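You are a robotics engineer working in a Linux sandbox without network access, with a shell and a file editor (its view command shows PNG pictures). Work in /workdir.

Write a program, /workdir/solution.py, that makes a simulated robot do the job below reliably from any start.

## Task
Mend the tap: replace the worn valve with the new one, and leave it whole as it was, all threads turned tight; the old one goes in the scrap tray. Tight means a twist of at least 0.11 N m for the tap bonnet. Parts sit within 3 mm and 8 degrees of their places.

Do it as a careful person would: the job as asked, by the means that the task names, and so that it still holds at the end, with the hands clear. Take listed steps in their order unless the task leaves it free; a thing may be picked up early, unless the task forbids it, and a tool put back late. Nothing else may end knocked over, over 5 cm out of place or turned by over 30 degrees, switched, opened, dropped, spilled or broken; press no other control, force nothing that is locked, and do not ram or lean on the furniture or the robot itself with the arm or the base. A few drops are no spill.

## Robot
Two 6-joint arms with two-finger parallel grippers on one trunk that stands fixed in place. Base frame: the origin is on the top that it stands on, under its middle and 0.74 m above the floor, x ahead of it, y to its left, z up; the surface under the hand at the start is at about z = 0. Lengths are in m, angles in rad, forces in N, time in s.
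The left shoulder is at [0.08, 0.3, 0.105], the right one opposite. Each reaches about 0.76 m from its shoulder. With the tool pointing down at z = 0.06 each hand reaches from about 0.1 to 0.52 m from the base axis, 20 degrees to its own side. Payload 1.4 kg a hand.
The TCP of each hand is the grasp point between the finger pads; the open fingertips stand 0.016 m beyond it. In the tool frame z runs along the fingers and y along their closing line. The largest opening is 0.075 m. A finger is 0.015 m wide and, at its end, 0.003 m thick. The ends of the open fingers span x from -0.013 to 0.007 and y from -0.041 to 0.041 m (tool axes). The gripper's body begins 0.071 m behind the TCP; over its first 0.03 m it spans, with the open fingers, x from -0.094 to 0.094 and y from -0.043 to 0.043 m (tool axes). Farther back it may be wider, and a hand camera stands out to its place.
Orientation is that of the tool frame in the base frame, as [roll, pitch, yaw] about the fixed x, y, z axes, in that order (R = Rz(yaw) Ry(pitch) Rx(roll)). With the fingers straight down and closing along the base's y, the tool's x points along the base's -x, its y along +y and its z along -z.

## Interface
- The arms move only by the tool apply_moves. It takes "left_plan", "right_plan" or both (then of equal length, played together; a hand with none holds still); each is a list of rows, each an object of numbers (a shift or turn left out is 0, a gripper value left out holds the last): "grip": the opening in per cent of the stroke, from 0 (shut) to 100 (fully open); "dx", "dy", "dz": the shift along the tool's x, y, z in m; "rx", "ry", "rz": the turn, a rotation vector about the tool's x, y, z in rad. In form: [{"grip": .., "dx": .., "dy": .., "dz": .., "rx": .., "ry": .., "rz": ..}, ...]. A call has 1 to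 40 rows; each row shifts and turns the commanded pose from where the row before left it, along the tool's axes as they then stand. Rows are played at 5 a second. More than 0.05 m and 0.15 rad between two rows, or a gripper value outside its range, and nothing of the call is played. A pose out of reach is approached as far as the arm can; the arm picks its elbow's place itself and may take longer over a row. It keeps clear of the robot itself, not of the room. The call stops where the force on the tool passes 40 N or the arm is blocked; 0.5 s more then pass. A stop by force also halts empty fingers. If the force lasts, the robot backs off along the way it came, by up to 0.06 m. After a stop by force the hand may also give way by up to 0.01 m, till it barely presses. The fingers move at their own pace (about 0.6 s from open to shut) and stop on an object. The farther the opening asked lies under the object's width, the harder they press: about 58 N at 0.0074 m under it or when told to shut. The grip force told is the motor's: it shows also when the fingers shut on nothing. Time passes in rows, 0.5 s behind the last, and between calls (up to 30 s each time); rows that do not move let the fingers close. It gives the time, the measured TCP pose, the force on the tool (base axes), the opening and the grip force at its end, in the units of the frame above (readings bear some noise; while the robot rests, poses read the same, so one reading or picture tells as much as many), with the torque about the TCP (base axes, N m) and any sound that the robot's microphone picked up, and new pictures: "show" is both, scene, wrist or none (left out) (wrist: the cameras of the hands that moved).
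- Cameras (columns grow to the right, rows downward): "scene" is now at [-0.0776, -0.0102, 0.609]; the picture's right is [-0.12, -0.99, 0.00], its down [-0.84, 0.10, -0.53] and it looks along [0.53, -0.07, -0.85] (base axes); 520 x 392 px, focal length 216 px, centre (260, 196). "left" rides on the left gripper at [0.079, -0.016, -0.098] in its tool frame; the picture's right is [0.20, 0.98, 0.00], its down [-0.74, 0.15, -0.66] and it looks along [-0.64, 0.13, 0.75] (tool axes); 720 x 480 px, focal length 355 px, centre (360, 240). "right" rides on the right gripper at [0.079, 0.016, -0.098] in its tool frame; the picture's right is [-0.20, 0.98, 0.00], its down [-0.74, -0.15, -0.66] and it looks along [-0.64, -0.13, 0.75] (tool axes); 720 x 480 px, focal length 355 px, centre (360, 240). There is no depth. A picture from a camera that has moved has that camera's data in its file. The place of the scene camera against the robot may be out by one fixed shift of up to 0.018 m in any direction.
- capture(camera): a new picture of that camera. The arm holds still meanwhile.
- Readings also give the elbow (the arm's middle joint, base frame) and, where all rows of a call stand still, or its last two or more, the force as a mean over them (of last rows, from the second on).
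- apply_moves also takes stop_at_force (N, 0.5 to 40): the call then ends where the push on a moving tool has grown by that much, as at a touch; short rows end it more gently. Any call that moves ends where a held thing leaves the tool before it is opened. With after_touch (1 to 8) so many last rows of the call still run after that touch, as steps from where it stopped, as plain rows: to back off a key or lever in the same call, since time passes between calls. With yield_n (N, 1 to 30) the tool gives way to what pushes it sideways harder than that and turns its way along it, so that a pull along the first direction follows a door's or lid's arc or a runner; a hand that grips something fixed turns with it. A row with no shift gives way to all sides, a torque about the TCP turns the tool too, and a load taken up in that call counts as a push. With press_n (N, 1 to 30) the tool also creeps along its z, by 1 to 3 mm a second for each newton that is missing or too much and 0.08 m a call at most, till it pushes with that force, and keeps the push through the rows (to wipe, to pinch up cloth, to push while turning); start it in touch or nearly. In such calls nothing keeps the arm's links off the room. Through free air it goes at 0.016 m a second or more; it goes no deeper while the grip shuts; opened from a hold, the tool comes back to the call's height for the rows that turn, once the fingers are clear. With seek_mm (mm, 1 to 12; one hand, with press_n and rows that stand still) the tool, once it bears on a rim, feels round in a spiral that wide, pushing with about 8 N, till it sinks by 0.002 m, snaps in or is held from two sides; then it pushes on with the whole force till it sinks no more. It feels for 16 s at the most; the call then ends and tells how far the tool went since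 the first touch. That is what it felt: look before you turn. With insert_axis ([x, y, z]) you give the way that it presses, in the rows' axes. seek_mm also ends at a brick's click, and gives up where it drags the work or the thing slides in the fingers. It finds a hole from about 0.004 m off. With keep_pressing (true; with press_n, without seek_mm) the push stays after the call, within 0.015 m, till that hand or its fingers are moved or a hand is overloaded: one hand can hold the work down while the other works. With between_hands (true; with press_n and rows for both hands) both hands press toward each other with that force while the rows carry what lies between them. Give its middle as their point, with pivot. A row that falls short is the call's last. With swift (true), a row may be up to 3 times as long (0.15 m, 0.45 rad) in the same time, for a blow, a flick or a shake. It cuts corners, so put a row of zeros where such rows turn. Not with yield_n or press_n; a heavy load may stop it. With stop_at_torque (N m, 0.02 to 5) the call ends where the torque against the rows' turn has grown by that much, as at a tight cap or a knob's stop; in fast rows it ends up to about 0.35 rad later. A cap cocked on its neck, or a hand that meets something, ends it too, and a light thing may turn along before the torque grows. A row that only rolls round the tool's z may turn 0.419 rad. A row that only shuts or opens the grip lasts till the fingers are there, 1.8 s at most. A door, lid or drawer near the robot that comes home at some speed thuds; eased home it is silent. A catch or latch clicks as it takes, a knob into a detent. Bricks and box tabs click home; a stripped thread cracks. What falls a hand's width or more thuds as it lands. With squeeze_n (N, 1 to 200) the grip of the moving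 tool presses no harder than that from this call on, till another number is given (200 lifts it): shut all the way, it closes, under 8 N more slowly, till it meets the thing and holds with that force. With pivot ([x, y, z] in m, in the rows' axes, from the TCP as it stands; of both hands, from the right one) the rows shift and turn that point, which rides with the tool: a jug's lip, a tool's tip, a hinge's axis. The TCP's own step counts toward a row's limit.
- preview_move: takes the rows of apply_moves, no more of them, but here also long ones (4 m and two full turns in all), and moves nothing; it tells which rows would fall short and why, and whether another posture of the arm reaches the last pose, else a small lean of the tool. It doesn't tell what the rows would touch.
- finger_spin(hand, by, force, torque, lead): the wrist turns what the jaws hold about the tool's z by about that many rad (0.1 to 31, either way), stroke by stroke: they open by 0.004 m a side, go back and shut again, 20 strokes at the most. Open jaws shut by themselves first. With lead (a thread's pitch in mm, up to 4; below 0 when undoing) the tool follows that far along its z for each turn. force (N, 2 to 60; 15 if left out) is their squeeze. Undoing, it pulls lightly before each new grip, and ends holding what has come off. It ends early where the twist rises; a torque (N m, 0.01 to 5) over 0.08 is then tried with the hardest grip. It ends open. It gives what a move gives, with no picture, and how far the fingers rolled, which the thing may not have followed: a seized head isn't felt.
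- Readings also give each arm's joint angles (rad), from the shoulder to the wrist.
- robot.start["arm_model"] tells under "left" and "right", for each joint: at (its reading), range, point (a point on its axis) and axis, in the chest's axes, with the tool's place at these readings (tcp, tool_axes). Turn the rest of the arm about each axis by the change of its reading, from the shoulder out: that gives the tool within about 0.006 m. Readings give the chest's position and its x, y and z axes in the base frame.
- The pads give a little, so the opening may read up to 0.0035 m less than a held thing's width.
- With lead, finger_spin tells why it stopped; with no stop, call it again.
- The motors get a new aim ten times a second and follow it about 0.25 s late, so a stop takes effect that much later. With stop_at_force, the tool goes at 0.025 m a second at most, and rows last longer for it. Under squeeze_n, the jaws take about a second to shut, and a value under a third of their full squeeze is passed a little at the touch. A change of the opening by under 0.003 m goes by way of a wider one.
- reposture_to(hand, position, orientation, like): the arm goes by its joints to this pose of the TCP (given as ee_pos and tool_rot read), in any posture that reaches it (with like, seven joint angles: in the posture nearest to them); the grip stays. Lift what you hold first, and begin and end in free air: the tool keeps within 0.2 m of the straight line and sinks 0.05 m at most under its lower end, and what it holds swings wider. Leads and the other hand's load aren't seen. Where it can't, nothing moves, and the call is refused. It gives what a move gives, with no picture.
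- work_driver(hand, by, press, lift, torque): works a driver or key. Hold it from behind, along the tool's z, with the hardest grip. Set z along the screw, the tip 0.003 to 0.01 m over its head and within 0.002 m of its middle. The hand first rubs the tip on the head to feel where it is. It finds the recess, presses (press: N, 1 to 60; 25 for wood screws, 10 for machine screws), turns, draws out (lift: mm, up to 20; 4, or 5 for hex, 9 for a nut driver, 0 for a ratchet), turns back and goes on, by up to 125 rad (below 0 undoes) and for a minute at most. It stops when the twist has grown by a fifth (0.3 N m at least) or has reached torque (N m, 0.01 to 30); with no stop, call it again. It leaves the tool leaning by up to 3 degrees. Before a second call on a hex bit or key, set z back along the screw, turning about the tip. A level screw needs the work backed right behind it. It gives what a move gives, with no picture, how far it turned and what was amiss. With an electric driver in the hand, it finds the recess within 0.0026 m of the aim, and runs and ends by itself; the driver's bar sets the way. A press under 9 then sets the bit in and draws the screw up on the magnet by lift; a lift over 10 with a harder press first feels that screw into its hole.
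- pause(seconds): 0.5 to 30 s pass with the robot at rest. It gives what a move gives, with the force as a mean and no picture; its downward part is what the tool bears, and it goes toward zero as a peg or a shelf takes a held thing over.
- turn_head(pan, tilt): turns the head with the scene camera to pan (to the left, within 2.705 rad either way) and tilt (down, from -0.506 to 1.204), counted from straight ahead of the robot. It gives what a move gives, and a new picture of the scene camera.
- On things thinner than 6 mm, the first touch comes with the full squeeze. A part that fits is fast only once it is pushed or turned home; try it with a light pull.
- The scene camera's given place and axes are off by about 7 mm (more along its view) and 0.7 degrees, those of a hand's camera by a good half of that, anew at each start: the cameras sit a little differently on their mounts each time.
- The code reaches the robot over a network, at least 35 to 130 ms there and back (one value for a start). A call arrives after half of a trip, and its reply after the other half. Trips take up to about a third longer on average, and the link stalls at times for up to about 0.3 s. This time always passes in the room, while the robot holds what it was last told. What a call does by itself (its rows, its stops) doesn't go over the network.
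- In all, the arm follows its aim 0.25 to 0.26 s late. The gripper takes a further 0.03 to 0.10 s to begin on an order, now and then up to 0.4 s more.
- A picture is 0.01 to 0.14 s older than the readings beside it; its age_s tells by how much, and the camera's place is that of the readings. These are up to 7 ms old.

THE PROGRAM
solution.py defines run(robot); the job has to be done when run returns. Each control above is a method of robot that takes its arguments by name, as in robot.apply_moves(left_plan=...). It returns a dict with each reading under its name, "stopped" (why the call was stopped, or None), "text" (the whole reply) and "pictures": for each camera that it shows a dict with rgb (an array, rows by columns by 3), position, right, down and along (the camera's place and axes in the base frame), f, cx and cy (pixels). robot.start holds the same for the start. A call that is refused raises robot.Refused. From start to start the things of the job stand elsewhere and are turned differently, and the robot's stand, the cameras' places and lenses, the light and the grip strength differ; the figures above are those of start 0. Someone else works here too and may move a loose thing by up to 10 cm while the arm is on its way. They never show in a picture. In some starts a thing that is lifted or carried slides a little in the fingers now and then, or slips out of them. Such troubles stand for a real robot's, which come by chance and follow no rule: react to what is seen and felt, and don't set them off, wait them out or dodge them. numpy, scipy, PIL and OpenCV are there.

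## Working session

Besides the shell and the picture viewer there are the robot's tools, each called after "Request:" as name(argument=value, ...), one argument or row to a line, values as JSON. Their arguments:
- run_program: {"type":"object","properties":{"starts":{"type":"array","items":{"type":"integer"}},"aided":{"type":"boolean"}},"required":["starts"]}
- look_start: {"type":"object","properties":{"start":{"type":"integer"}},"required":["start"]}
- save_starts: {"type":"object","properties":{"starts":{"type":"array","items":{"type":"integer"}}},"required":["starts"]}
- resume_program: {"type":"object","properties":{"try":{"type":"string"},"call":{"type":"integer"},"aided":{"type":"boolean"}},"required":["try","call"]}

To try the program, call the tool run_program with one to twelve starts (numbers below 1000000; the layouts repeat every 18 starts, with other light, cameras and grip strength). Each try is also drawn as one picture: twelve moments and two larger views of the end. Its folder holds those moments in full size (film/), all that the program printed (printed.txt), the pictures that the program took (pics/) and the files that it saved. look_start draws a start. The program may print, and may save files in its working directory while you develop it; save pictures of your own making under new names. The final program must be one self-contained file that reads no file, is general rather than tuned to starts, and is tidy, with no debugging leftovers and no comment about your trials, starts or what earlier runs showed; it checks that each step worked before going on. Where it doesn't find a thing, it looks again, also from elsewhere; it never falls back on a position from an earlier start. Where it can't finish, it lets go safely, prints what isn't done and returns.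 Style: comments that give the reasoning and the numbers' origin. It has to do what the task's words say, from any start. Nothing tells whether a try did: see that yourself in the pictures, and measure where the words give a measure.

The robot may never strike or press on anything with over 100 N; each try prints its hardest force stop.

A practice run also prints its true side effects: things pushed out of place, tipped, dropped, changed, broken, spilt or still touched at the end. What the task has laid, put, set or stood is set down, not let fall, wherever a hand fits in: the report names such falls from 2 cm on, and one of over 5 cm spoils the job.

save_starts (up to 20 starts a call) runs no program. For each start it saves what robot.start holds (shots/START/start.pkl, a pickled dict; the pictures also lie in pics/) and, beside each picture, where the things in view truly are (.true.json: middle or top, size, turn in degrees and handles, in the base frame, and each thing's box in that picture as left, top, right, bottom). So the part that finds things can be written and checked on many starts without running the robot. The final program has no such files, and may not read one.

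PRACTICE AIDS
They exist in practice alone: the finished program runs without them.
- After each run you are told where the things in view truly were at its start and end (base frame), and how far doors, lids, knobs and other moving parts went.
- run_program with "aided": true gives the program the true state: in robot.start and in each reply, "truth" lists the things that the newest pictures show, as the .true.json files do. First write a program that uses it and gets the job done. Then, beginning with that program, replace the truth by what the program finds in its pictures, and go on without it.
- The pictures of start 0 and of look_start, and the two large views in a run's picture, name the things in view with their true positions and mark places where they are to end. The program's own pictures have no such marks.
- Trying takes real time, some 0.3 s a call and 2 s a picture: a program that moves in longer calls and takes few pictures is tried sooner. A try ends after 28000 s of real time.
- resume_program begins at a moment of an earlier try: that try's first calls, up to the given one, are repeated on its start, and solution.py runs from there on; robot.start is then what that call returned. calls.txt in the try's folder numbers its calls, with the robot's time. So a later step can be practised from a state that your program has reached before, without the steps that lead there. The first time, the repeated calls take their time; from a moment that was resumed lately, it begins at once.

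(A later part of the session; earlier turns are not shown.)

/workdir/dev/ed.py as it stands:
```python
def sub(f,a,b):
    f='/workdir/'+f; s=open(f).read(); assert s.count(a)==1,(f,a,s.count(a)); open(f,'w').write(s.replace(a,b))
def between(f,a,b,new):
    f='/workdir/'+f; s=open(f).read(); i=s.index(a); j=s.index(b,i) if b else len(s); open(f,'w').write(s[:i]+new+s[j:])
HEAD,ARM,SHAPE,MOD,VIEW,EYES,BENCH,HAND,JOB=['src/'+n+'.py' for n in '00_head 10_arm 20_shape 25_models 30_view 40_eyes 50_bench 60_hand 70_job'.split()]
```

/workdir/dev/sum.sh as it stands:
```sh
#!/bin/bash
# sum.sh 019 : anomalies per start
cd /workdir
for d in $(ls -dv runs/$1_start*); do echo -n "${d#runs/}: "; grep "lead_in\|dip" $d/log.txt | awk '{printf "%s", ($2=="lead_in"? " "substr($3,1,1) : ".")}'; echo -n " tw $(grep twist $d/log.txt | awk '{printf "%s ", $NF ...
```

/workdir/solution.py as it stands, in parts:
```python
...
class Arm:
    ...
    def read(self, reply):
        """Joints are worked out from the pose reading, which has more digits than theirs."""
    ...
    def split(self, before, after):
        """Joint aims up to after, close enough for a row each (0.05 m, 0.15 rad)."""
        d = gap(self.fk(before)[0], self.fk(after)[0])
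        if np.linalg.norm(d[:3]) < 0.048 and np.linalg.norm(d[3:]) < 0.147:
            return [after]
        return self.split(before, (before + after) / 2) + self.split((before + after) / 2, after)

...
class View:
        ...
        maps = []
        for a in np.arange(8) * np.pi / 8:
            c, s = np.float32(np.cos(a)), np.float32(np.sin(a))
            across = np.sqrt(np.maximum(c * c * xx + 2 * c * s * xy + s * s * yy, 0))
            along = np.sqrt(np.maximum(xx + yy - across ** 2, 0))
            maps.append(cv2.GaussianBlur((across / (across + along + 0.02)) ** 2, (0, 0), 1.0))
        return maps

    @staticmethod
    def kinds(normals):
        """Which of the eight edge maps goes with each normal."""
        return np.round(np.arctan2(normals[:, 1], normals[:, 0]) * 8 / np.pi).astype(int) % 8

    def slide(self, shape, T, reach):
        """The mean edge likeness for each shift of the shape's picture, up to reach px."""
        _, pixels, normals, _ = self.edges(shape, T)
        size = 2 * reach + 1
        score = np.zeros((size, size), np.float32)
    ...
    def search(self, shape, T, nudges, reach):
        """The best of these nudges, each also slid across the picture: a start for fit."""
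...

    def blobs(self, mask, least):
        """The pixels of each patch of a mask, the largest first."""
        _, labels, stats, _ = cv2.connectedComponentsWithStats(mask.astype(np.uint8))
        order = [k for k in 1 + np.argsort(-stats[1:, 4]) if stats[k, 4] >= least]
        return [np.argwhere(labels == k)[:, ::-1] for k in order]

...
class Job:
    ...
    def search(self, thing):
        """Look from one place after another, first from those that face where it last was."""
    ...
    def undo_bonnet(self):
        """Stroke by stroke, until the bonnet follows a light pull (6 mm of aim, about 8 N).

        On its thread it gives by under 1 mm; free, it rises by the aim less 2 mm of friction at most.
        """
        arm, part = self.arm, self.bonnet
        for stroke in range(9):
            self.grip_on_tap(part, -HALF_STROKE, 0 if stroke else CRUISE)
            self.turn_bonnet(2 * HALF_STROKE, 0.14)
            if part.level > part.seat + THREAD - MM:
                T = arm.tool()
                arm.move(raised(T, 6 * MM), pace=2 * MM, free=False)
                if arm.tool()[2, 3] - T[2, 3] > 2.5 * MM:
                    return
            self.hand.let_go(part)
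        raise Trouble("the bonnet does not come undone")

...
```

Request:
run_program(
  starts=[101,202,303,404,505,606,707,808,909,1010,1111,1212],
)

```text
start 101: the program ran to its end; ended at 494 s after 342 calls; force stops 0; side effects: none; picture: runs/026_start101/film.png
truly, at the start (base frame, m): new valve middle [0.158, -0.116, 0.024], turned -93.0 degrees; tap bonnet middle [0.196, -0.21, 0.104], turned -90.0 degrees; tap lever middle [0.183, -0.21, 0.12], turned -90.0 degrees; tap scrap top [0.226, -0.356, 0.004], turned 85.0 degrees; cover plate middle [0.436, 0.31, 0.015], turned -90.0 degrees; pulley frame middle [0.326, 0.31, 0.038], turned -90.0 degrees; scrap tray middle [0.226, -0.356, 0.013], turned 85.0 degrees; tap leaflet middle [0.444, -0.166, 0.133], turned -85.0 degrees; cable guard middle [0.386, 0.11, 0.02], turned -90.0 degrees; pulley leaflet middle [0.615, 0.31, 0.133], turned -90.0 degrees; long spacer middle [0.211, 0.345, 0.02], turned -90.0 degrees; rubber bumper middle [0.211, 0.275, 0.009], turned -90.0 degrees; star knob middle [0.211, 0.205, 0.009], turned -90.0 degrees; pulley wheel middle [0.296, 0.11, 0.01], turned -90.0 degrees; short spacer middle [0.206, 0.135, 0.005], turned -90.0 degrees; yellow mailer left inner wall middle [0.141, -0.503, 0.002], turned to 0.0 degrees (shut 90.0, open 0.0)
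truly, at the end (base frame, m): tap bonnet middle [0.196, -0.21, 0.104], turned 61.0 degrees; tap lever middle [0.183, -0.21, 0.12], turned -90.0 degrees; worn valve middle [0.225, -0.352, 0.028], turned -143.0 degrees; tap scrap top [0.225, -0.356, 0.004], turned 85.0 degrees; cover plate middle [0.436, 0.31, 0.015], turned -90.0 degrees; pulley frame middle [0.326, 0.31, 0.038], turned -90.0 degrees; cable guard middle [0.386, 0.11, 0.02], turned -90.0 degrees; pulley leaflet middle [0.615, 0.31, 0.133], turned -90.0 degrees; long spacer middle [0.211, 0.345, 0.02], turned -90.0 degrees; rubber bumper middle [0.211, 0.275, 0.009], turned -90.0 degrees; star knob middle [0.211, 0.205, 0.009], turned -90.0 degrees; pulley wheel middle [0.296, 0.11, 0.01], turned -90.0 degrees; scrap tray middle [0.225, -0.356, 0.013], turned 85.0 degrees; short spacer middle [0.206, 0.135, 0.005], turned -90.0 degrees; tap leaflet middle [0.444, -0.166, 0.133], turned -85.0 degrees; brass bush middle [0.206, 0.07, 0.014], turned -90.0 degrees
truly, parts that move: yellow mailer left inner wall turns from 90 (shut) to 0 (open) degrees: 0 at the start, 0 to 0 on the way, 0 at the end; yellow mailer left wall top turns from 90 (shut) to 0 (open) degrees: 0 at the start, 0 to 0 on the way, 0 at the end; yellow mailer left back ear turns from 90 (shut) to 0 (open) degrees: 0 at the start, 0 to 0 on the way, 0 at the end; yellow mailer left outer wall turns from 90 (shut) to 0 (open) degrees: -0 at the start, -0 to -0 on the way, -0 at the end
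The tap is mended.

start 202: the program ran to its end; ended at 515 s after 379 calls; force stops 0; side effects: none; picture: runs/026_start202/film.png
truly, at the start (base frame, m): new valve middle [0.329, 0.025, 0.024], turned 118.0 degrees; tap bonnet middle [0.196, -0.16, 0.104], turned -90.0 degrees; tap lever middle [0.183, -0.16, 0.12], turned -90.0 degrees; tap scrap top [0.297, -0.262, 0.004], turned 146.0 degrees; cover plate middle [0.436, 0.36, 0.015], turned -90.0 degrees; pulley frame middle [0.326, 0.36, 0.038], turned -90.0 degrees; scrap tray middle [0.297, -0.262, 0.013], turned 146.0 degrees; cable guard middle [0.386, 0.16, 0.02], turned -90.0 degrees; pulley wheel middle [0.296, 0.16, 0.01], turned -90.0 degrees; rubber bumper middle [0.211, 0.325, 0.009], turned -90.0 degrees; star knob middle [0.211, 0.255, 0.009], turned -90.0 degrees; pulley leaflet middle [0.615, 0.36, 0.133], turned -90.0 degrees; long spacer middle [0.211, 0.395, 0.02], turned -90.0 degrees; tap leaflet middle [0.557, -0.125, 0.133], turned -110.0 degrees; short spacer middle [0.206, 0.185, 0.005], turned -90.0 degrees; brass bush middle [0.206, 0.12, 0.014], turned -90.0 degrees
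truly, at the end (base frame, m): tap bonnet middle [0.196, -0.16, 0.104], turned 75.0 degrees; tap lever middle [0.183, -0.16, 0.12], turned -90.0 degrees; worn valve middle [0.295, -0.262, 0.028], turned -123.0 degrees; tap scrap top [0.297, -0.262, 0.004], turned 146.0 degrees; cover plate middle [0.436, 0.36, 0.015], turned -90.0 degrees; pulley frame middle [0.326, 0.36, 0.038], turned -90.0 degrees; cable guard middle [0.386, 0.16, 0.02], turned -90.0 degrees; pulley wheel middle [0.296, 0.16, 0.01], turned -90.0 degrees; rubber bumper middle [0.211, 0.325, 0.009], turned -90.0 degrees; star knob middle [0.211, 0.255, 0.009], turned -90.0 degrees; pulley leaflet middle [0.615, 0.36, 0.133], turned -90.0 degrees; long spacer middle [0.211, 0.395, 0.02], turned -90.0 degrees; short spacer middle [0.206, 0.185, 0.005], turned -90.0 degrees; scrap tray middle [0.297, -0.262, 0.013], turned 146.0 degrees; brass bush middle [0.206, 0.12, 0.014], turned -90.0 degrees; pulley wheel middle [0.296, 0.56, 0.01], turned -90.0 degrees
truly, parts that move: yellow mailer left lid wing turns from 90 (shut) to 0 (open) degrees: 0 at the start, 0 to 0 on the way, 0 at the end; yellow mailer left inner wall turns from 90 (shut) to 0 (open) degrees: 0 at the start, 0 to 0 on the way, 0 at the end
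The tap is mended.

start 303: the program ran to its end; ended at 491 s after 328 calls; force stops 0; side effects: none; picture: runs/026_start303/film.png
truly, at the start (base frame, m): new valve middle [0.063, -0.107, 0.024], turned 162.0 degrees; tap bonnet middle [0.246, -0.16, 0.104], turned -90.0 degrees; tap lever middle [0.233, -0.16, 0.12], turned -90.0 degrees; tap scrap top [0.236, -0.015, 0.004], turned -171.0 degrees; pulley frame middle [0.376, 0.36, 0.038], turned -90.0 degrees; cover plate middle [0.486, 0.36, 0.015], turned -90.0 degrees; cable guard middle [0.436, 0.16, 0.02], turned -90.0 degrees; rubber bumper middle [0.261, 0.325, 0.009], turned -90.0 degrees; star knob middle [0.261, 0.255, 0.009], turned -90.0 degrees; pulley wheel middle [0.346, 0.16, 0.01], turned -90.0 degrees; long spacer middle [0.261, 0.395, 0.02], turned -90.0 degrees; short spacer middle [0.256, 0.185, 0.005], turned -90.0 degrees; tap leaflet middle [0.524, -0.106, 0.133], turned -81.0 degrees; brass bush middle [0.256, 0.12, 0.014], turned -90.0 degrees; yellow mailer left lid wing middle [0.364, -0.533, 0.002], turned to 0.0 degrees (shut 90.0, open 0.0); pulley leaflet middle [0.665, 0.36, 0.133], turned -90.0 degrees
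truly, at the end (base frame, m): tap bonnet middle [0.246, -0.16, 0.104], turned 69.0 degrees; tap lever middle [0.233, -0.16, 0.12], turned -90.0 degrees; worn valve middle [0.238, -0.016, 0.028], turned -73.0 degrees; tap scrap top [0.236, -0.015, 0.004], turned -171.0 degrees; pulley frame middle [0.376, 0.36, 0.038], turned -90.0 degrees; cover plate middle [0.486, 0.36, 0.015], turned -90.0 degrees; cable guard middle [0.436, 0.16, 0.02], turned -90.0 degrees; rubber bumper middle [0.261, 0.325, 0.009], turned -90.0 degrees; star knob middle [0.261, 0.255, 0.009], turned -90.0 degrees; pulley wheel middle [0.346, 0.16, 0.01], turned -90.0 degrees; long spacer middle [0.261, 0.395, 0.02], turned -90.0 degrees; short spacer middle [0.256, 0.185, 0.005], turned -90.0 degrees; brass bush middle [0.256, 0.12, 0.014], turned -90.0 degrees; scrap tray middle [0.236, -0.015, 0.013], turned -171.0 degrees; pulley leaflet middle [0.665, 0.36, 0.133], turned -90.0 degrees; pulley wheel middle [0.346, 0.56, 0.01], turned -90.0 degrees
truly, parts that move: yellow mailer left lid wing turns from 90 (shut) to 0 (open) degrees: 0 at the start, 0 to 0 on the way, 0 at the end; yellow mailer left inner wall turns from 90 (shut) to 0 (open) degrees: 0 at the start, 0 to 0 on the way, 0 at the end; yellow mailer left wall top turns from 90 (shut) to 0 (open) degrees: 0 at the start, 0 to 0 on the way, 0 at the end
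The tap is mended.

start 404: the program ran to its end; ended at 463 s after 313 calls; force stops 0; side effects: none; picture: runs/026_start404/film.png
truly, at the start (base frame, m): new valve middle [0.172, -0.218, 0.024], turned -14.0 degrees; tap bonnet middle [0.246, -0.16, 0.104], turned -90.0 degrees; tap lever middle [0.233, -0.16, 0.12], turned -90.0 degrees; tap scrap top [0.255, 0.01, 0.004], turned -20.0 degrees; pulley frame middle [0.376, 0.36, 0.038], turned -90.0 degrees; tap leaflet middle [0.489, -0.136, 0.133], turned -92.0 degrees; cover plate middle [0.486, 0.36, 0.015], turned -90.0 degrees; cable guard middle [0.436, 0.16, 0.02], turned -90.0 degrees; rubber bumper middle [0.261, 0.325, 0.009], turned -90.0 degrees; star knob middle [0.261, 0.255, 0.009], turned -90.0 degrees; pulley wheel middle [0.346, 0.16, 0.01], turned -90.0 degrees; long spacer middle [0.261, 0.395, 0.02], turned -90.0 degrees; short spacer middle [0.256, 0.185, 0.005], turned -90.0 degrees; brass bush middle [0.256, 0.12, 0.014], turned -90.0 degrees; pulley leaflet middle [0.665, 0.36, 0.133], turned -90.0 degrees; scrap tray middle [0.255, 0.01, 0.013], turned -20.0 degrees
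truly, at the end (base frame, m): tap bonnet middle [0.246, -0.16, 0.104], turned 70.0 degrees; tap lever middle [0.233, -0.16, 0.12], turned -90.0 degrees; worn valve middle [0.256, 0.008, 0.028], turned -74.0 degrees; tap scrap top [0.255, 0.01, 0.004], turned -20.0 degrees; pulley frame middle [0.376, 0.36, 0.038], turned -90.0 degrees; cover plate middle [0.486, 0.36, 0.015], turned -90.0 degrees; cable guard middle [0.436, 0.16, 0.02], turned -90.0 degrees; rubber bumper middle [0.261, 0.325, 0.009], turned -90.0 degrees; star knob middle [0.261, 0.255, 0.009], turned -90.0 degrees; pulley wheel middle [0.346, 0.16, 0.01], turned -90.0 degrees; long spacer middle [0.261, 0.395, 0.02], turned -90.0 degrees; short spacer middle [0.256, 0.185, 0.005], turned -90.0 degrees; brass bush middle [0.256, 0.12, 0.014], turned -90.0 degrees; pulley leaflet middle [0.665, 0.36, 0.133], turned -90.0 degrees; scrap tray middle [0.255, 0.01, 0.013], turned -20.0 degrees; tap leaflet middle [0.489, -0.136, 0.133], turned -92.0 degrees
truly, parts that move: yellow mailer left inner wall turns from 90 (shut) to 0 (open) degrees: 0 at the start, 0 to 0 on the way, 0 at the end
The tap is mended.

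start 505: the program ran to its end; ended at 474 s after 326 calls; force stops 0; side effects: none; picture: runs/026_start505/film.png
truly, at the start (base frame, m): new valve middle [0.223, 0.001, 0.024], turned -145.0 degrees; tap bonnet middle [0.246, -0.21, 0.104], turned -90.0 degrees; tap lever middle [0.233, -0.21, 0.12], turned -90.0 degrees; tap scrap top [0.235, -0.337, 0.004], turned 98.0 degrees; pulley frame middle [0.376, 0.31, 0.038], turned -90.0 degrees; cover plate middle [0.486, 0.31, 0.015], turned -90.0 degrees; long spacer middle [0.261, 0.345, 0.02], turned -90.0 degrees; rubber bumper middle [0.261, 0.275, 0.009], turned -90.0 degrees; star knob middle [0.261, 0.205, 0.009], turned -90.0 degrees; scrap tray middle [0.235, -0.337, 0.013], turned 98.0 degrees; cable guard middle [0.436, 0.11, 0.02], turned -90.0 degrees; pulley wheel middle [0.346, 0.11, 0.01], turned -90.0 degrees; tap leaflet middle [0.581, -0.163, 0.133], turned -92.0 degrees; short spacer middle [0.256, 0.135, 0.005], turned -90.0 degrees; pulley wheel middle [0.346, 0.51, 0.01], turned -90.0 degrees; pulley leaflet middle [0.665, 0.31, 0.133], turned -90.0 degrees
truly, at the end (base frame, m): tap bonnet middle [0.246, -0.21, 0.104], turned 70.0 degrees; tap lever middle [0.233, -0.21, 0.12], turned -91.0 degrees; worn valve middle [0.238, -0.339, 0.028], turned -124.0 degrees; tap scrap top [0.235, -0.337, 0.004], turned 98.0 degrees; pulley frame middle [0.376, 0.31, 0.038], turned -90.0 degrees; cover plate middle [0.486, 0.31, 0.015], turned -90.0 degrees; long spacer middle [0.261, 0.345, 0.02], turned -90.0 degrees; rubber bumper middle [0.261, 0.275, 0.009], turned -90.0 degrees; star knob middle [0.261, 0.205, 0.009], turned -90.0 degrees; cable guard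 middle [0.436, 0.11, 0.02], turned -90.0 degrees; pulley wheel middle [0.346, 0.11, 0.01], turned -90.0 degrees; short spacer middle [0.256, 0.135, 0.005], turned -90.0 degrees; scrap tray middle [0.235, -0.337, 0.013], turned 98.0 degrees; pulley wheel middle [0.346, 0.51, 0.01], turned -90.0 degrees; pulley leaflet middle [0.665, 0.31, 0.133], turned -90.0 degrees; brass bush middle [0.256, 0.07, 0.014], turned -90.0 degrees
truly, parts that move: yellow mailer left inner wall turns from 90 (shut) to 0 (open) degrees: 0 at the start, 0 to 0 on the way, 0 at the end; yellow mailer left wall top turns from 90 (shut) to 0 (open) degrees: 0 at the start, 0 to 0 on the way, 0 at the end; yellow mailer left outer wall turns from 90 (shut) to 0 (open) degrees: -0 at the start, -0 to -0 on the way, -0 at the end
Trying again, since the spring was not where it had been.
The tap is mended.

start 606: the program ran to its end; ended at 465 s after 318 calls; force stops 0; side effects: none; picture: runs/026_start606/film.png
truly, at the start (base frame, m): new valve middle [0.256, 0.008, 0.024], turned 39.0 degrees; tap bonnet middle [0.246, -0.16, 0.104], turned -90.0 degrees; tap lever middle [0.233, -0.16, 0.12], turned -90.0 degrees; tap scrap top [0.245, -0.271, 0.004], turned -114.0 degrees; pulley frame middle [0.376, 0.36, 0.038], turned -90.0 degrees; cover plate middle [0.486, 0.36, 0.015], turned -90.0 degrees; cable guard middle [0.436, 0.16, 0.02], turned -90.0 degrees; rubber bumper middle [0.261, 0.325, 0.009], turned -90.0 degrees; star knob middle [0.261, 0.255, 0.009], turned -90.0 degrees; pulley wheel middle [0.346, 0.16, 0.01], turned -90.0 degrees; scrap tray middle [0.245, -0.271, 0.013], turned -114.0 degrees; long spacer middle [0.261, 0.395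, 0.02], turned -90.0 degrees; short spacer middle [0.256, 0.185, 0.005], turned -90.0 degrees; brass bush middle [0.256, 0.12, 0.014], turned -90.0 degrees; tap leaflet middle [0.586, -0.1, 0.133], turned -97.0 degrees; pulley leaflet middle [0.665, 0.36, 0.133], turned -90.0 degrees
truly, at the end (base frame, m): tap bonnet middle [0.246, -0.16, 0.104], turned 57.0 degrees; tap lever middle [0.233, -0.16, 0.12], turned -90.0 degrees; worn valve middle [0.249, -0.273, 0.028], turned -124.0 degrees; tap scrap top [0.245, -0.271, 0.004], turned -114.0 degrees; pulley frame middle [0.376, 0.36, 0.038], turned -90.0 degrees; cover plate middle [0.486, 0.36, 0.015], turned -90.0 degrees; cable guard middle [0.436, 0.16, 0.02], turned -90.0 degrees; rubber bumper middle [0.261, 0.325, 0.009], turned -90.0 degrees; star knob middle [0.261, 0.255, 0.009], turned -90.0 degrees; pulley wheel middle [0.346, 0.16, 0.01], turned -90.0 degrees; long spacer middle [0.261, 0.395, 0.02], turned -90.0 degrees; short spacer middle [0.256, 0.185, 0.005], turned -90.0 degrees; scrap tray middle [0.245, -0.271, 0.013], turned -114.0 degrees; brass bush middle [0.256, 0.12, 0.014], turned -90.0 degrees; pulley leaflet middle [0.665, 0.36, 0.133], turned -90.0 degrees; pulley wheel middle [0.346, 0.56, 0.01], turned -90.0 degrees
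truly, parts that move: yellow mailer left inner wall turns from 90 (shut) to 0 (open) degrees: 0 at the start, 0 to 0 on the way, 0 at the end; yellow mailer left wall top turns from 90 (shut) to 0 (open) degrees: 0 at the start, 0 to 0 on the way, 0 at the end
The tap is mended.

start 707: the program ran to its end; ended at 491 s after 328 calls; force stops 0; side effects: none; picture: runs/026_start707/film.png
truly, at the start (base frame, m): new valve middle [0.203, -0.254, 0.024], turned -31.0 degrees; tap bonnet middle [0.246, -0.16, 0.104], turned -90.0 degrees; tap lever middle [0.233, -0.16, 0.12], turned -90.0 degrees; tap scrap top [0.181, -0.073, 0.004], turned -125.0 degrees; pulley frame middle [0.376, 0.36, 0.038], turned -90.0 degrees; tap leaflet middle [0.498, -0.117, 0.133], turned -96.0 degrees; cover plate middle [0.486, 0.36, 0.015], turned -90.0 degrees; cable guard middle [0.436, 0.16, 0.02], turned -90.0 degrees; rubber bumper middle [0.261, 0.325, 0.009], turned -90.0 degrees; star knob middle [0.261, 0.255, 0.009], turned -90.0 degrees; pulley wheel middle [0.346, 0.16, 0.01], turned -90.0 degrees; long spacer middle [0.261, 0.395, 0.02], turned -90.0 degrees; short spacer middle [0.256, 0.185, 0.005], turned -90.0 degrees; brass bush middle [0.256, 0.12, 0.014], turned -90.0 degrees; pulley leaflet middle [0.665, 0.36, 0.133], turned -90.0 degrees; scrap tray middle [0.181, -0.073, 0.013], turned -125.0 degrees
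truly, at the end (base frame, m): tap bonnet middle [0.246, -0.16, 0.104], turned 70.0 degrees; tap lever middle [0.233, -0.16, 0.12], turned -89.0 degrees; worn valve middle [0.181, -0.074, 0.028], turned -74.0 degrees; tap scrap top [0.181, -0.073, 0.004], turned -125.0 degrees; pulley frame middle [0.376, 0.36, 0.038], turned -90.0 degrees; cover plate middle [0.486, 0.36, 0.015], turned -90.0 degrees; cable guard middle [0.436, 0.16, 0.02], turned -90.0 degrees; rubber bumper middle [0.261, 0.325, 0.009], turned -90.0 degrees; star knob middle [0.261, 0.255, 0.009], turned -90.0 degrees; pulley wheel middle [0.346, 0.16, 0.01], turned -90.0 degrees; long spacer middle [0.261, 0.395, 0.02], turned -90.0 degrees; short spacer middle [0.256, 0.185, 0.005], turned -90.0 degrees; scrap tray middle [0.181, -0.073, 0.013], turned -125.0 degrees; brass bush middle [0.256, 0.12, 0.014], turned -90.0 degrees; pulley leaflet middle [0.665, 0.36, 0.133], turned -90.0 degrees; tap leaflet middle [0.498, -0.117, 0.133], turned -96.0 degrees
truly, parts that move: yellow mailer left inner wall turns from 90 (shut) to 0 (open) degrees: 0 at the start, 0 to 0 on the way, 0 at the end; yellow mailer left wall top turns from 90 (shut) to 0 (open) degrees: 0 at the start, 0 to 0 on the way, 0 at the end
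The tap is mended.

start 808: the program ran to its end; ended at 478 s after 319 calls; force stops 0; side effects: none; picture: runs/026_start808/film.png
truly, at the start (base frame, m): new valve middle [0.283, -0.06, 0.024], turned 29.0 degrees; tap bonnet middle [0.246, -0.16, 0.104], turned -90.0 degrees; tap lever middle [0.233, -0.16, 0.12], turned -90.0 degrees; tap scrap top [0.163, 0.045, 0.004], turned -77.0 degrees; pulley frame middle [0.376, 0.36, 0.038], turned -90.0 degrees; cover plate middle [0.486, 0.36, 0.015], turned -90.0 degrees; cable guard middle [0.436, 0.16, 0.02], turned -90.0 degrees; rubber bumper middle [0.261, 0.325, 0.009], turned -90.0 degrees; star knob middle [0.261, 0.255, 0.009], turned -90.0 degrees; pulley wheel middle [0.346, 0.16, 0.01], turned -90.0 degrees; long spacer middle [0.261, 0.395, 0.02], turned -90.0 degrees; short spacer middle [0.256, 0.185, 0.005], turned -90.0 degrees; yellow mailer left inner wall middle [0.191, -0.453, 0.002], turned to 0.0 degrees (shut 90.0, open 0.0); yellow mailer left wall top middle [0.191, -0.483, 0.002], turned to 0.0 degrees (shut 90.0, open 0.0); brass bush middle [0.256, 0.12, 0.014], turned -90.0 degrees; yellow mailer left back ear middle [0.276, -0.519, 0.002], turned to 0.0 degrees (shut 90.0, open 0.0)
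truly, at the end (base frame, m): tap bonnet middle [0.246, -0.16, 0.104], turned 59.0 degrees; tap lever middle [0.233, -0.16, 0.12], turned -90.0 degrees; worn valve middle [0.166, 0.045, 0.028], turned -56.0 degrees; tap scrap top [0.163, 0.045, 0.004], turned -77.0 degrees; pulley frame middle [0.376, 0.36, 0.038], turned -90.0 degrees; cover plate middle [0.486, 0.36, 0.015], turned -90.0 degrees; cable guard middle [0.436, 0.16, 0.02], turned -90.0 degrees; rubber bumper middle [0.261, 0.325, 0.009], turned -90.0 degrees; star knob middle [0.261, 0.255, 0.009], turned -90.0 degrees; pulley wheel middle [0.346, 0.16, 0.01], turned -90.0 degrees; long spacer middle [0.261, 0.395, 0.02], turned -90.0 degrees; short spacer middle [0.256, 0.185, 0.005], turned -90.0 degrees; brass bush middle [0.256, 0.12, 0.014], turned -90.0 degrees; pulley leaflet middle [0.665, 0.36, 0.133], turned -90.0 degrees; tap leaflet middle [0.501, -0.117, 0.133], turned -107.0 degrees; pulley wheel middle [0.346, 0.56, 0.01], turned -90.0 degrees
truly, parts that move: yellow mailer left inner wall turns from 90 (shut) to 0 (open) degrees: 0 at the start, 0 to 0 on the way, 0 at the end; yellow mailer left wall top turns from 90 (shut) to 0 (open) degrees: 0 at the start, 0 to 0 on the way, 0 at the end; yellow mailer left back ear turns from 90 (shut) to 0 (open) degrees: 0 at the start, 0 to 0 on the way, 0 at the end; yellow mailer left outer wall turns from 90 (shut) to 0 (open) degrees: -0 at the start, -0 to -0 on the way, -0 at the end
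The tap is mended.

start 909: the program ran to its end; ended at 477 s after 315 calls; force stops 0; side effects: none; picture: runs/026_start909/film.png
truly, at the start (base frame, m): new valve middle [0.176, -0.127, 0.024], turned -11.0 degrees; tap bonnet middle [0.246, -0.16, 0.104], turned -90.0 degrees; tap lever middle [0.233, -0.16, 0.12], turned -90.0 degrees; tap scrap top [0.276, -0.302, 0.004], turned 131.0 degrees; pulley frame middle [0.376, 0.36, 0.038], turned -90.0 degrees; cover plate middle [0.486, 0.36, 0.015], turned -90.0 degrees; cable guard middle [0.436, 0.16, 0.02], turned -90.0 degrees; scrap tray middle [0.276, -0.302, 0.013], turned 131.0 degrees; rubber bumper middle [0.261, 0.325, 0.009], turned -90.0 degrees; star knob middle [0.261, 0.255, 0.009], turned -90.0 degrees; pulley wheel middle [0.346, 0.16, 0.01], turned -90.0 degrees; long spacer middle [0.261, 0.395, 0.02], turned -90.0 degrees; short spacer middle [0.256, 0.185, 0.005], turned -90.0 degrees; brass bush middle [0.256, 0.12, 0.014], turned -90.0 degrees; tap leaflet middle [0.596, -0.121, 0.133], turned -70.0 degrees; pulley leaflet middle [0.665, 0.36, 0.133], turned -90.0 degrees
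truly, at the end (base frame, m): tap bonnet middle [0.246, -0.16, 0.104], turned 59.0 degrees; tap lever middle [0.233, -0.16, 0.12], turned -90.0 degrees; worn valve middle [0.278, -0.306, 0.028], turned -142.0 degrees; tap scrap top [0.276, -0.302, 0.004], turned 131.0 degrees; pulley frame middle [0.376, 0.36, 0.038], turned -90.0 degrees; cover plate middle [0.486, 0.36, 0.015], turned -90.0 degrees; cable guard middle [0.436, 0.16, 0.02], turned -90.0 degrees; rubber bumper middle [0.261, 0.325, 0.009], turned -90.0 degrees; star knob middle [0.261, 0.255, 0.009], turned -90.0 degrees; pulley wheel middle [0.346, 0.16, 0.01], turned -90.0 degrees; long spacer middle [0.261, 0.395, 0.02], turned -90.0 degrees; short spacer middle [0.256, 0.185, 0.005], turned -90.0 degrees; brass bush middle [0.256, 0.12, 0.014], turned -90.0 degrees; scrap tray middle [0.276, -0.302, 0.013], turned 131.0 degrees; pulley leaflet middle [0.665, 0.36, 0.133], turned -90.0 degrees; pulley wheel middle [0.346, 0.56, 0.01], turned -90.0 degrees
truly, parts that move: yellow mailer left inner wall turns from 90 (shut) to 0 (open) degrees: 0 at the start, 0 to 0 on the way, 0 at the end; yellow mailer left wall top turns from 90 (shut) to 0 (open) degrees: 0 at the start, 0 to 0 on the way, 0 at the end
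The tap is mended.

start 1010: the program ran to its end; ended at 462 s after 320 calls; force stops 0; side effects: none; picture: runs/026_start1010/film.png
truly, at the start (base frame, m): new valve middle [0.163, -0.059, 0.024], turned -69.0 degrees; tap bonnet middle [0.146, -0.16, 0.104], turned -90.0 degrees; tap lever middle [0.133, -0.16, 0.12], turned -90.0 degrees; tap scrap top [0.235, -0.293, 0.004], turned -76.0 degrees; cover plate middle [0.386, 0.36, 0.015], turned -90.0 degrees; pulley frame middle [0.276, 0.36, 0.038], turned -90.0 degrees; pulley leaflet middle [0.565, 0.36, 0.133], turned -90.0 degrees; cable guard middle [0.336, 0.16, 0.02], turned -90.0 degrees; scrap tray middle [0.235, -0.293, 0.013], turned -76.0 degrees; tap leaflet middle [0.497, -0.109, 0.133], turned -80.0 degrees; pulley wheel middle [0.246, 0.16, 0.01], turned -90.0 degrees; rubber bumper middle [0.161, 0.325, 0.009], turned -90.0 degrees; star knob middle [0.161, 0.255, 0.009], turned -90.0 degrees; short spacer middle [0.156, 0.185, 0.005], turned -90.0 degrees; yellow mailer left lid wing middle [0.264, -0.533, 0.002], turned to 0.0 degrees (shut 90.0, open 0.0); brass bush middle [0.156, 0.12, 0.014], turned -90.0 degrees
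truly, at the end (base frame, m): tap bonnet middle [0.146, -0.16, 0.104], turned 76.0 degrees; tap lever middle [0.133, -0.16, 0.12], turned -90.0 degrees; worn valve middle [0.234, -0.294, 0.028], turned -141.0 degrees; tap scrap top [0.235, -0.293, 0.004], turned -76.0 degrees; cover plate middle [0.386, 0.36, 0.015], turned -90.0 degrees; pulley frame middle [0.276, 0.36, 0.038], turned -90.0 degrees; pulley leaflet middle [0.565, 0.36, 0.133], turned -90.0 degrees; cable guard middle [0.336, 0.16, 0.02], turned -90.0 degrees; pulley wheel middle [0.246, 0.16, 0.01], turned -90.0 degrees; rubber bumper middle [0.161, 0.325, 0.009], turned -90.0 degrees; star knob middle [0.161, 0.255, 0.009], turned -90.0 degrees; scrap tray middle [0.235, -0.293, 0.013], turned -76.0 degrees; long spacer middle [0.161, 0.395, 0.02], turned -90.0 degrees; short spacer middle [0.156, 0.185, 0.005], turned -90.0 degrees; brass bush middle [0.156, 0.12, 0.014], turned -90.0 degrees; pulley wheel middle [0.246, 0.56, 0.01], turned -90.0 degrees
truly, parts that move: yellow mailer left lid wing turns from 90 (shut) to 0 (open) degrees: 0 at the start, 0 to 0 on the way, 0 at the end; yellow mailer left inner wall turns from 90 (shut) to 0 (open) degrees: 0 at the start, 0 to 0 on the way, 0 at the end; yellow mailer left back ear turns from 90 (shut) to 0 (open) degrees: 0 at the start, 0 to 0 on the way, 0 at the end; yellow mailer left wall top turns from 90 (shut) to 0 (open) degrees: 0 at the start, 0 to 0 on the way, 0 at the end
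The tap is mended.

start 1111: the program ran to its end; ended at 489 s after 327 calls; force stops 0; side effects: none; picture: runs/026_start1111/film.png
truly, at the start (base frame, m): new valve middle [0.223, -0.051, 0.024], turned -83.0 degrees; tap bonnet middle [0.246, -0.16, 0.104], turned -90.0 degrees; tap lever middle [0.233, -0.16, 0.12], turned -90.0 degrees; tap scrap top [0.336, -0.28, 0.004], turned -81.0 degrees; pulley frame middle [0.376, 0.36, 0.038], turned -90.0 degrees; scrap tray middle [0.336, -0.28, 0.013], turned -81.0 degrees; cover plate middle [0.486, 0.36, 0.015], turned -90.0 degrees; cable guard middle [0.436, 0.16, 0.02], turned -90.0 degrees; rubber bumper middle [0.261, 0.325, 0.009], turned -90.0 degrees; star knob middle [0.261, 0.255, 0.009], turned -90.0 degrees; pulley wheel middle [0.346, 0.16, 0.01], turned -90.0 degrees; long spacer middle [0.261, 0.395, 0.02], turned -90.0 degrees; short spacer middle [0.256, 0.185, 0.005], turned -90.0 degrees; tap leaflet middle [0.583, -0.143, 0.133], turned -92.0 degrees; brass bush middle [0.256, 0.12, 0.014], turned -90.0 degrees; yellow mailer left lid wing middle [0.364, -0.533, 0.002], turned to 0.0 degrees (shut 90.0, open 0.0)
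truly, at the end (base frame, m): tap bonnet middle [0.246, -0.16, 0.104], turned 63.0 degrees; tap lever middle [0.233, -0.16, 0.12], turned -90.0 degrees; worn valve middle [0.339, -0.283, 0.028], turned -123.0 degrees; tap scrap top [0.336, -0.28, 0.004], turned -81.0 degrees; pulley frame middle [0.376, 0.36, 0.038], turned -90.0 degrees; cover plate middle [0.486, 0.36, 0.015], turned -90.0 degrees; cable guard middle [0.436, 0.16, 0.02], turned -90.0 degrees; rubber bumper middle [0.261, 0.325, 0.009], turned -90.0 degrees; star knob middle [0.261, 0.255, 0.009], turned -90.0 degrees; pulley wheel middle [0.346, 0.16, 0.01], turned -90.0 degrees; long spacer middle [0.261, 0.395, 0.02], turned -90.0 degrees; short spacer middle [0.256, 0.185, 0.005], turned -90.0 degrees; brass bush middle [0.256, 0.12, 0.014], turned -90.0 degrees; scrap tray middle [0.336, -0.28, 0.013], turned -81.0 degrees; pulley leaflet middle [0.665, 0.36, 0.133], turned -90.0 degrees; pulley wheel middle [0.346, 0.56, 0.01], turned -90.0 degrees
truly, parts that move: yellow mailer left lid wing turns from 90 (shut) to 0 (open) degrees: 0 at the start, 0 to 0 on the way, 0 at the end; yellow mailer left inner wall turns from 90 (shut) to 0 (open) degrees: 0 at the start, 0 to 0 on the way, 0 at the end; yellow mailer left wall top turns from 90 (shut) to 0 (open) degrees: 0 at the start, 0 to 0 on the way, 0 at the end
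The tap is mended.

start 1212: the program ran to its end; ended at 504 s after 346 calls; force stops 0; side effects: none; picture: runs/026_start1212/film.png
truly, at the start (base frame, m): new valve middle [0.192, -0.167, 0.024], turned 100.0 degrees; tap bonnet middle [0.246, -0.16, 0.104], turned -90.0 degrees; tap lever middle [0.233, -0.16, 0.12], turned -90.0 degrees; tap scrap top [0.15, -0.053, 0.004], turned 109.0 degrees; pulley frame middle [0.376, 0.36, 0.038], turned -90.0 degrees; cover plate middle [0.486, 0.36, 0.015], turned -90.0 degrees; cable guard middle [0.436, 0.16, 0.02], turned -90.0 degrees; rubber bumper middle [0.261, 0.325, 0.009], turned -90.0 degrees; star knob middle [0.261, 0.255, 0.009], turned -90.0 degrees; pulley wheel middle [0.346, 0.16, 0.01], turned -90.0 degrees; long spacer middle [0.261, 0.395, 0.02], turned -90.0 degrees; short spacer middle [0.256, 0.185, 0.005], turned -90.0 degrees; tap leaflet middle [0.557, -0.118, 0.133], turned -85.0 degrees; brass bush middle [0.256, 0.12, 0.014], turned -90.0 degrees; yellow mailer left lid wing middle [0.364, -0.533, 0.002], turned to 0.0 degrees (shut 90.0, open 0.0); pulley leaflet middle [0.665, 0.36, 0.133], turned -90.0 degrees
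truly, at the end (base frame, m): tap bonnet middle [0.246, -0.16, 0.104], turned 54.0 degrees; tap lever middle [0.233, -0.16, 0.12], turned -90.0 degrees; worn valve middle [0.152, -0.054, 0.028], turned -55.0 degrees; tap scrap top [0.15, -0.053, 0.004], turned 109.0 degrees; pulley frame middle [0.376, 0.36, 0.038], turned -90.0 degrees; cover plate middle [0.486, 0.36, 0.015], turned -90.0 degrees; cable guard middle [0.436, 0.16, 0.02], turned -90.0 degrees; rubber bumper middle [0.261, 0.325, 0.009], turned -90.0 degrees; star knob middle [0.261, 0.255, 0.009], turned -90.0 degrees; pulley wheel middle [0.346, 0.16, 0.01], turned -90.0 degrees; long spacer middle [0.261, 0.395, 0.02], turned -90.0 degrees; short spacer middle [0.256, 0.185, 0.005], turned -90.0 degrees; brass bush middle [0.256, 0.12, 0.014], turned -90.0 degrees; scrap tray middle [0.15, -0.053, 0.013], turned 109.0 degrees; pulley leaflet middle [0.665, 0.36, 0.133], turned -90.0 degrees; pulley wheel middle [0.346, 0.56, 0.01], turned -90.0 degrees
truly, parts that move: yellow mailer left lid wing turns from 90 (shut) to 0 (open) degrees: 0 at the start, 0 to 0 on the way, 0 at the end; yellow mailer left inner wall turns from 90 (shut) to 0 (open) degrees: 0 at the start, 0 to 0 on the way, 0 at the end; yellow mailer left wall top turns from 90 (shut) to 0 (open) degrees: 0 at the start, 0 to 0 on the way, 0 at the end
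Trying again, since the bonnet was not where it had been.
The tap is mended.
```

```bash
cd /workdir && dev/sum.sh 026; grep -h "on_tap" runs/026_start101/log.txt
```

```text
026_start101:  n. s. b. l.. tw 0.32 0.0,0.0 0.0,0.0 1.3,0.0 0.0,0.2  cal0:1 held0:0 see0:0 
026_start202:  n. s. b. l...... tw 0.3 0.0,-0.0 0.0,0.0 0.2,-0.0 0.4,-0.3  cal0:1 held0:0 see0:0 
026_start303:  n. s. b. l.. tw 0.33 0.0,0.0 0.0,0.0 0.8,-0.0 0.0,-0.4  cal0:0 held0:0 see0:0 
026_start404:  n. s. b. l.. tw 0.36 0.0,-0.0 0.0,0.0 1.1,0.0 0.0,0.4  cal0:1 held0:0 see0:0 
026_start505:  n. s. b. l.. tw 0.29 0.0,0.0 0.0,0.0 0.9,-0.0 0.0,-0.8  cal0:0 held0:0 see0:1 [159] TROUBLE the spring was not where it had been;
026_start606:  n. s. b. l.. tw 0.45 0.0,-0.0 0.0,0.0 0.9,0.0 0.0,-0.1  cal0:0 held0:0 see0:0 
026_start707:  n. s. b. l.. tw 0.45 0.0,-0.0 0.0,0.0 1.4,0.0 0.0,0.4  cal0:0 held0:0 see0:0 
026_start808:  n. s. b. l. tw 0.33 0.0,-0.0 0.0,0.0 1.2,-0.0 0.0,-0.6  cal0:0 held0:0 see0:0 
026_start909:  n. s. b. l.. tw 0.32 0.0,-0.0 0.0,0.0 0.5,0.0 0.0,-0.5  cal0:1 held0:0 see0:0 
026_start1010:  n. s. b. l.. tw 0.32 0.0,0.0 0.0,0.0 0.5,-0.0 0.0,-0.9  cal0:0 held0:0 see0:0 
026_start1111:  n. s. b. l.. tw 0.34 0.0,0.0 0.0,0.0 1.8,0.0 0.0,-0.5  cal0:0 held0:0 see0:0 
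026_start1212:  n. s. b. l.. tw 0.37 0.0,0.0 0.0,0.0 1.2,-0.0 0.0,-0.4  cal0:1 held0:0 see0:1 [211] TROUBLE the bonnet was not where it had been;
[156] see_on_tap new valve t=257
[158]    on_tap new valve (np.float64(0.0), np.float64(0.0))
[194] see_on_tap spring t=297
[196]    on_tap spring (np.float64(0.0), np.float64(0.0))
[309] see_on_tap bonnet t=456
[311]    on_tap bonnet (np.float64(1.3), np.float64(0.0))
[339] see_on_tap lever t=490
[341]    on_tap lever (np.float64(0.0), np.float64(0.2))
```

```bash
cd /workdir && grep -A45 "lead_in lever" runs/026_start202/log.txt | grep -v "held\|cal" | cut -c1-150; echo; for d in runs/018_start4 runs/019_start22 runs/018_start10 runs/019_start28 runs/025_start46; do echo $d; grep -A45 "lead_in lever" $d/log.txt | grep "dip\|lower" | cut -c1-110; done
```

```text
[315] lead_in lever t=451
[322]    trim 3 [-0.1 -0.3 -0.1] [-6.3  9.5  1.2]
[323]    dip [-0.7 -0.3 -3.1]
[324]    lower [  0.9   0.4   8.    6.5 -13.1   1.9] [2.5, 0.6, 2.4]
[330]    trim 4 [-0.1  0.2  0.4] [-3.1  4.5  1.1]
[331]    dip [ 0.2  0.6 -1.9]
[332]    lower [  0.6   0.6   9.2   7.5 -11.1   0.6] [2.1, -0.2, 3.9]
[337]    trim 3 [-0.2 -0.  -0.6] [-16.9  15.2   0.5]
[338]    dip [ 0.5 -0.7 -2.3]
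[339]    lower [  0.6   0.9   8.5   8.9 -15.    2.3] [1.8, 0.4, 3.6]
[345]    trim 4 [-0.5 -0.1  1.1] [-3.1 11.4  2.6]
[346]    dip [ 0.2  0.9 -3.2]
[347]    lower [ 0.5 -0.   8.4  5.5 -5.2 -1.6] [2.1, 0.5, 2.1]
[354]    trim 5 [-0.3 -0.   0. ] [-13.6  26.   -1.7]
[355]    dip [-0.8 -0.  -1.9]
[356]    lower [  1.    0.4   9.6  10.5 -10.3  -4. ] [0.8, -0.4, 3.7]
[369]    trim 11 [-0.1 -0.2  0.5] [-16.1  10.2  -1.1]
[370]    dip [ 1.3 -0.4 -2.8]
[373]    lower [ 0.7  1.  -2.1  0.4 -6.3  1.4] [0.5, 1.0, 1.5]
[374]   ! apply_moves persist>install>snap_on>lower>move>follow>play | None | heard: snap
[374]    lower [  1.4   0.1  -3.1   5.7 -15.1  -1.6] [2.7, 0.2, 7.0]
[376] see_on_tap lever t=510
[378]    on_tap lever (np.float64(0.4), np.float64(-0.3))
[379] cpu 28 pics 61

runs/018_start4
[342]    dip [ 0.3  0.5 -2.9]
[344]   ! apply_moves persist>install>snap_on>lead_in>lower>move>follow>play | None | heard: snap
[344]    lower [ 1.   0.  -3.2  4.7 -9.2 -4.1] [2.1, 0.4, 3.8]
[345]    lower [  0.9   0.1  -3.3   7.7 -11.2  -2.1] [1.2, -1.0, 6.6]
runs/019_start22
[317]    dip [ 0.7  0.6 -2.7]
[319]   ! apply_moves persist>install>snap_on>lead_in>lower>move>follow>play | None | heard: snap
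[319]    lower [ 0.5 -0.6 -2.1 -0.7 -7.  -2.4] [2.2, 0.4, 5.1]
[320]    lower [ 0.5 -0.4 -2.3  2.3 -8.9 -0.6] [1.8, 0.9, 9.2]
runs/018_start10
[313]    dip [-0.1  0.2 -2.6]
[316]   ! apply_moves persist>install>snap_on>lead_in>lower>move>follow>play | None | heard: snap
[316]    lower [-0.1 -0.3 -1.4  2.1 -0.3 -4. ] [0.9, 0.9, 3.8]
[317]    lower [-0.3 -0.2 -1.6  7.3 -6.2 -5.1] [2.4, 0.8, 8.0]
runs/019_start28
[337]    dip [ 0.1  0.1 -2.9]
[339]   ! apply_moves persist>install>snap_on>lead_in>lower>move>follow>play | None | heard: snap
[339]    lower [ 0.4 -0.3 -2.   4.2 -3.3 -4. ] [2.0, 0.4, 3.5]
[340]    lower [ 0.3 -0.2 -2.2  8.4 -9.1 -2. ] [1.6, 0.6, 8.7]
runs/025_start46
[387]    dip [-0.2  0.8 -2.9]
[390]   ! apply_moves persist>install>snap_on>lead_in>lower>move>follow>play | None | heard: snap
[390]    lower [ 0.1 -0.3 -2.8  2.  -5.3 -1.2] [0.8, -1.7, 3.4]
[391]    lower [ 0.3 -0.2 -2.9  4.2 -8.1  0.7] [3.0, 0.3, 10.3]
```

```bash
cd /workdir && python3 - <<'E'
exec(open('/workdir/dev/ed.py').read())
sub(JOB,"On its thread it gives by under 1 mm; free, it rises by the aim less 2 mm of friction at most.",
        "On its thread it gives by under 1 mm; once free it rises by about 4 mm or more.")
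E
cat src/*.py > solution.py; python3 - <<'E'
import ast,re,collections,sys
sys.path.insert(0,'/workdir')
s=open('/workdir/solution.py').read(); t=ast.parse(s)
import solution
defs=[n.name for n in ast.walk(t) if isinstance(n,(ast.FunctionDef,ast.ClassDef))]
defs+=[x.id for n in t.body if isinstance(n,ast.Assign) for tg in n.targets for x in ast.walk(tg) if isinstance(x,ast.Name)]
defs+=[a.asname or a.name for n in t.body if isinstance(n,(ast.Import,ast.ImportFrom)) for a in n.names]
used=collections.Counter([n.id for n in ast.walk(t) if isinstance(n,ast.Name) and isinstance(n.ctx,ast.Load)]+[n.attr for n in ast.walk(t) if isinstance(n,ast.Attribute) and isinstance(n.ctx,ast.Load)])
print('unused defs',[d for d in defs if not used[d]])
print('unused attrs',{n.attr for n in ast.walk(t) if isinstance(n,ast.Attribute) and isinstance(n.ctx,ast.Store) and not used[n.attr]})
for f in ast.walk(t):
    if isinstance(f,ast.FunctionDef):
        L={n.id for n in ast.walk(f) if isinstance(n,ast.Name) and isinstance(n.ctx,ast.Load)}
        S={n.id for n in ast.walk(f) if isinstance(n,ast.Name) and isinstance(n.ctx,ast.Store)}|{a.arg for a in f.args.args}
        if S-L-{'_'}: print('unused local',f.name,S-L-{'_'})
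print('lines',s.count('\n'),'longest',max(map(len,s.split('\n'))))
for i,l in enumerate(s.split('\n'),1):
    if re.search(r'\bopen\(|pickle|truth|imwrite|\btrial|\bruns\b|debug|TODO|print\(|layout|\bstarts\b',l): print(i,l.strip())
E
md5sum solution.py; cp solution.py old/final_candidate.py
```

```text
unused defs ['run']
unused attrs set()
unused local blobs {'self'}
lines 1762 longest 110
1730 print(f"Trying again, since {trouble}.")
1752 print("The tap is mended.")
1754 print(f"Stopped, since {trouble}. Not done:",
1470f8933ae056d5850d234215844f34  solution.py
```

```bash
cd /workdir && python3 - <<'E'
exec(open('/workdir/dev/ed.py').read())
sub(VIEW,"    def blobs(self, mask, least):","    @staticmethod\n    def blobs(mask, least):")
E
cat src/*.py > solution.py; python3 -c "import solution; print('ok')"; md5sum solution.py; cp solution.py old/final_candidate.py; python3 -c "
print([(s,s%18) for s in (1800,2701,3602,4503,5404,6305,7206,8107,9008,9909,10810,11711)])"
```

```text
ok
ff201f44c99e606a8bdafcc04dadd975  solution.py
[(1800, 0), (2701, 1), (3602, 2), (4503, 3), (5404, 4), (6305, 5), (7206, 6), (8107, 7), (9008, 8), (9909, 9), (10810, 10), (11711, 11)]
```

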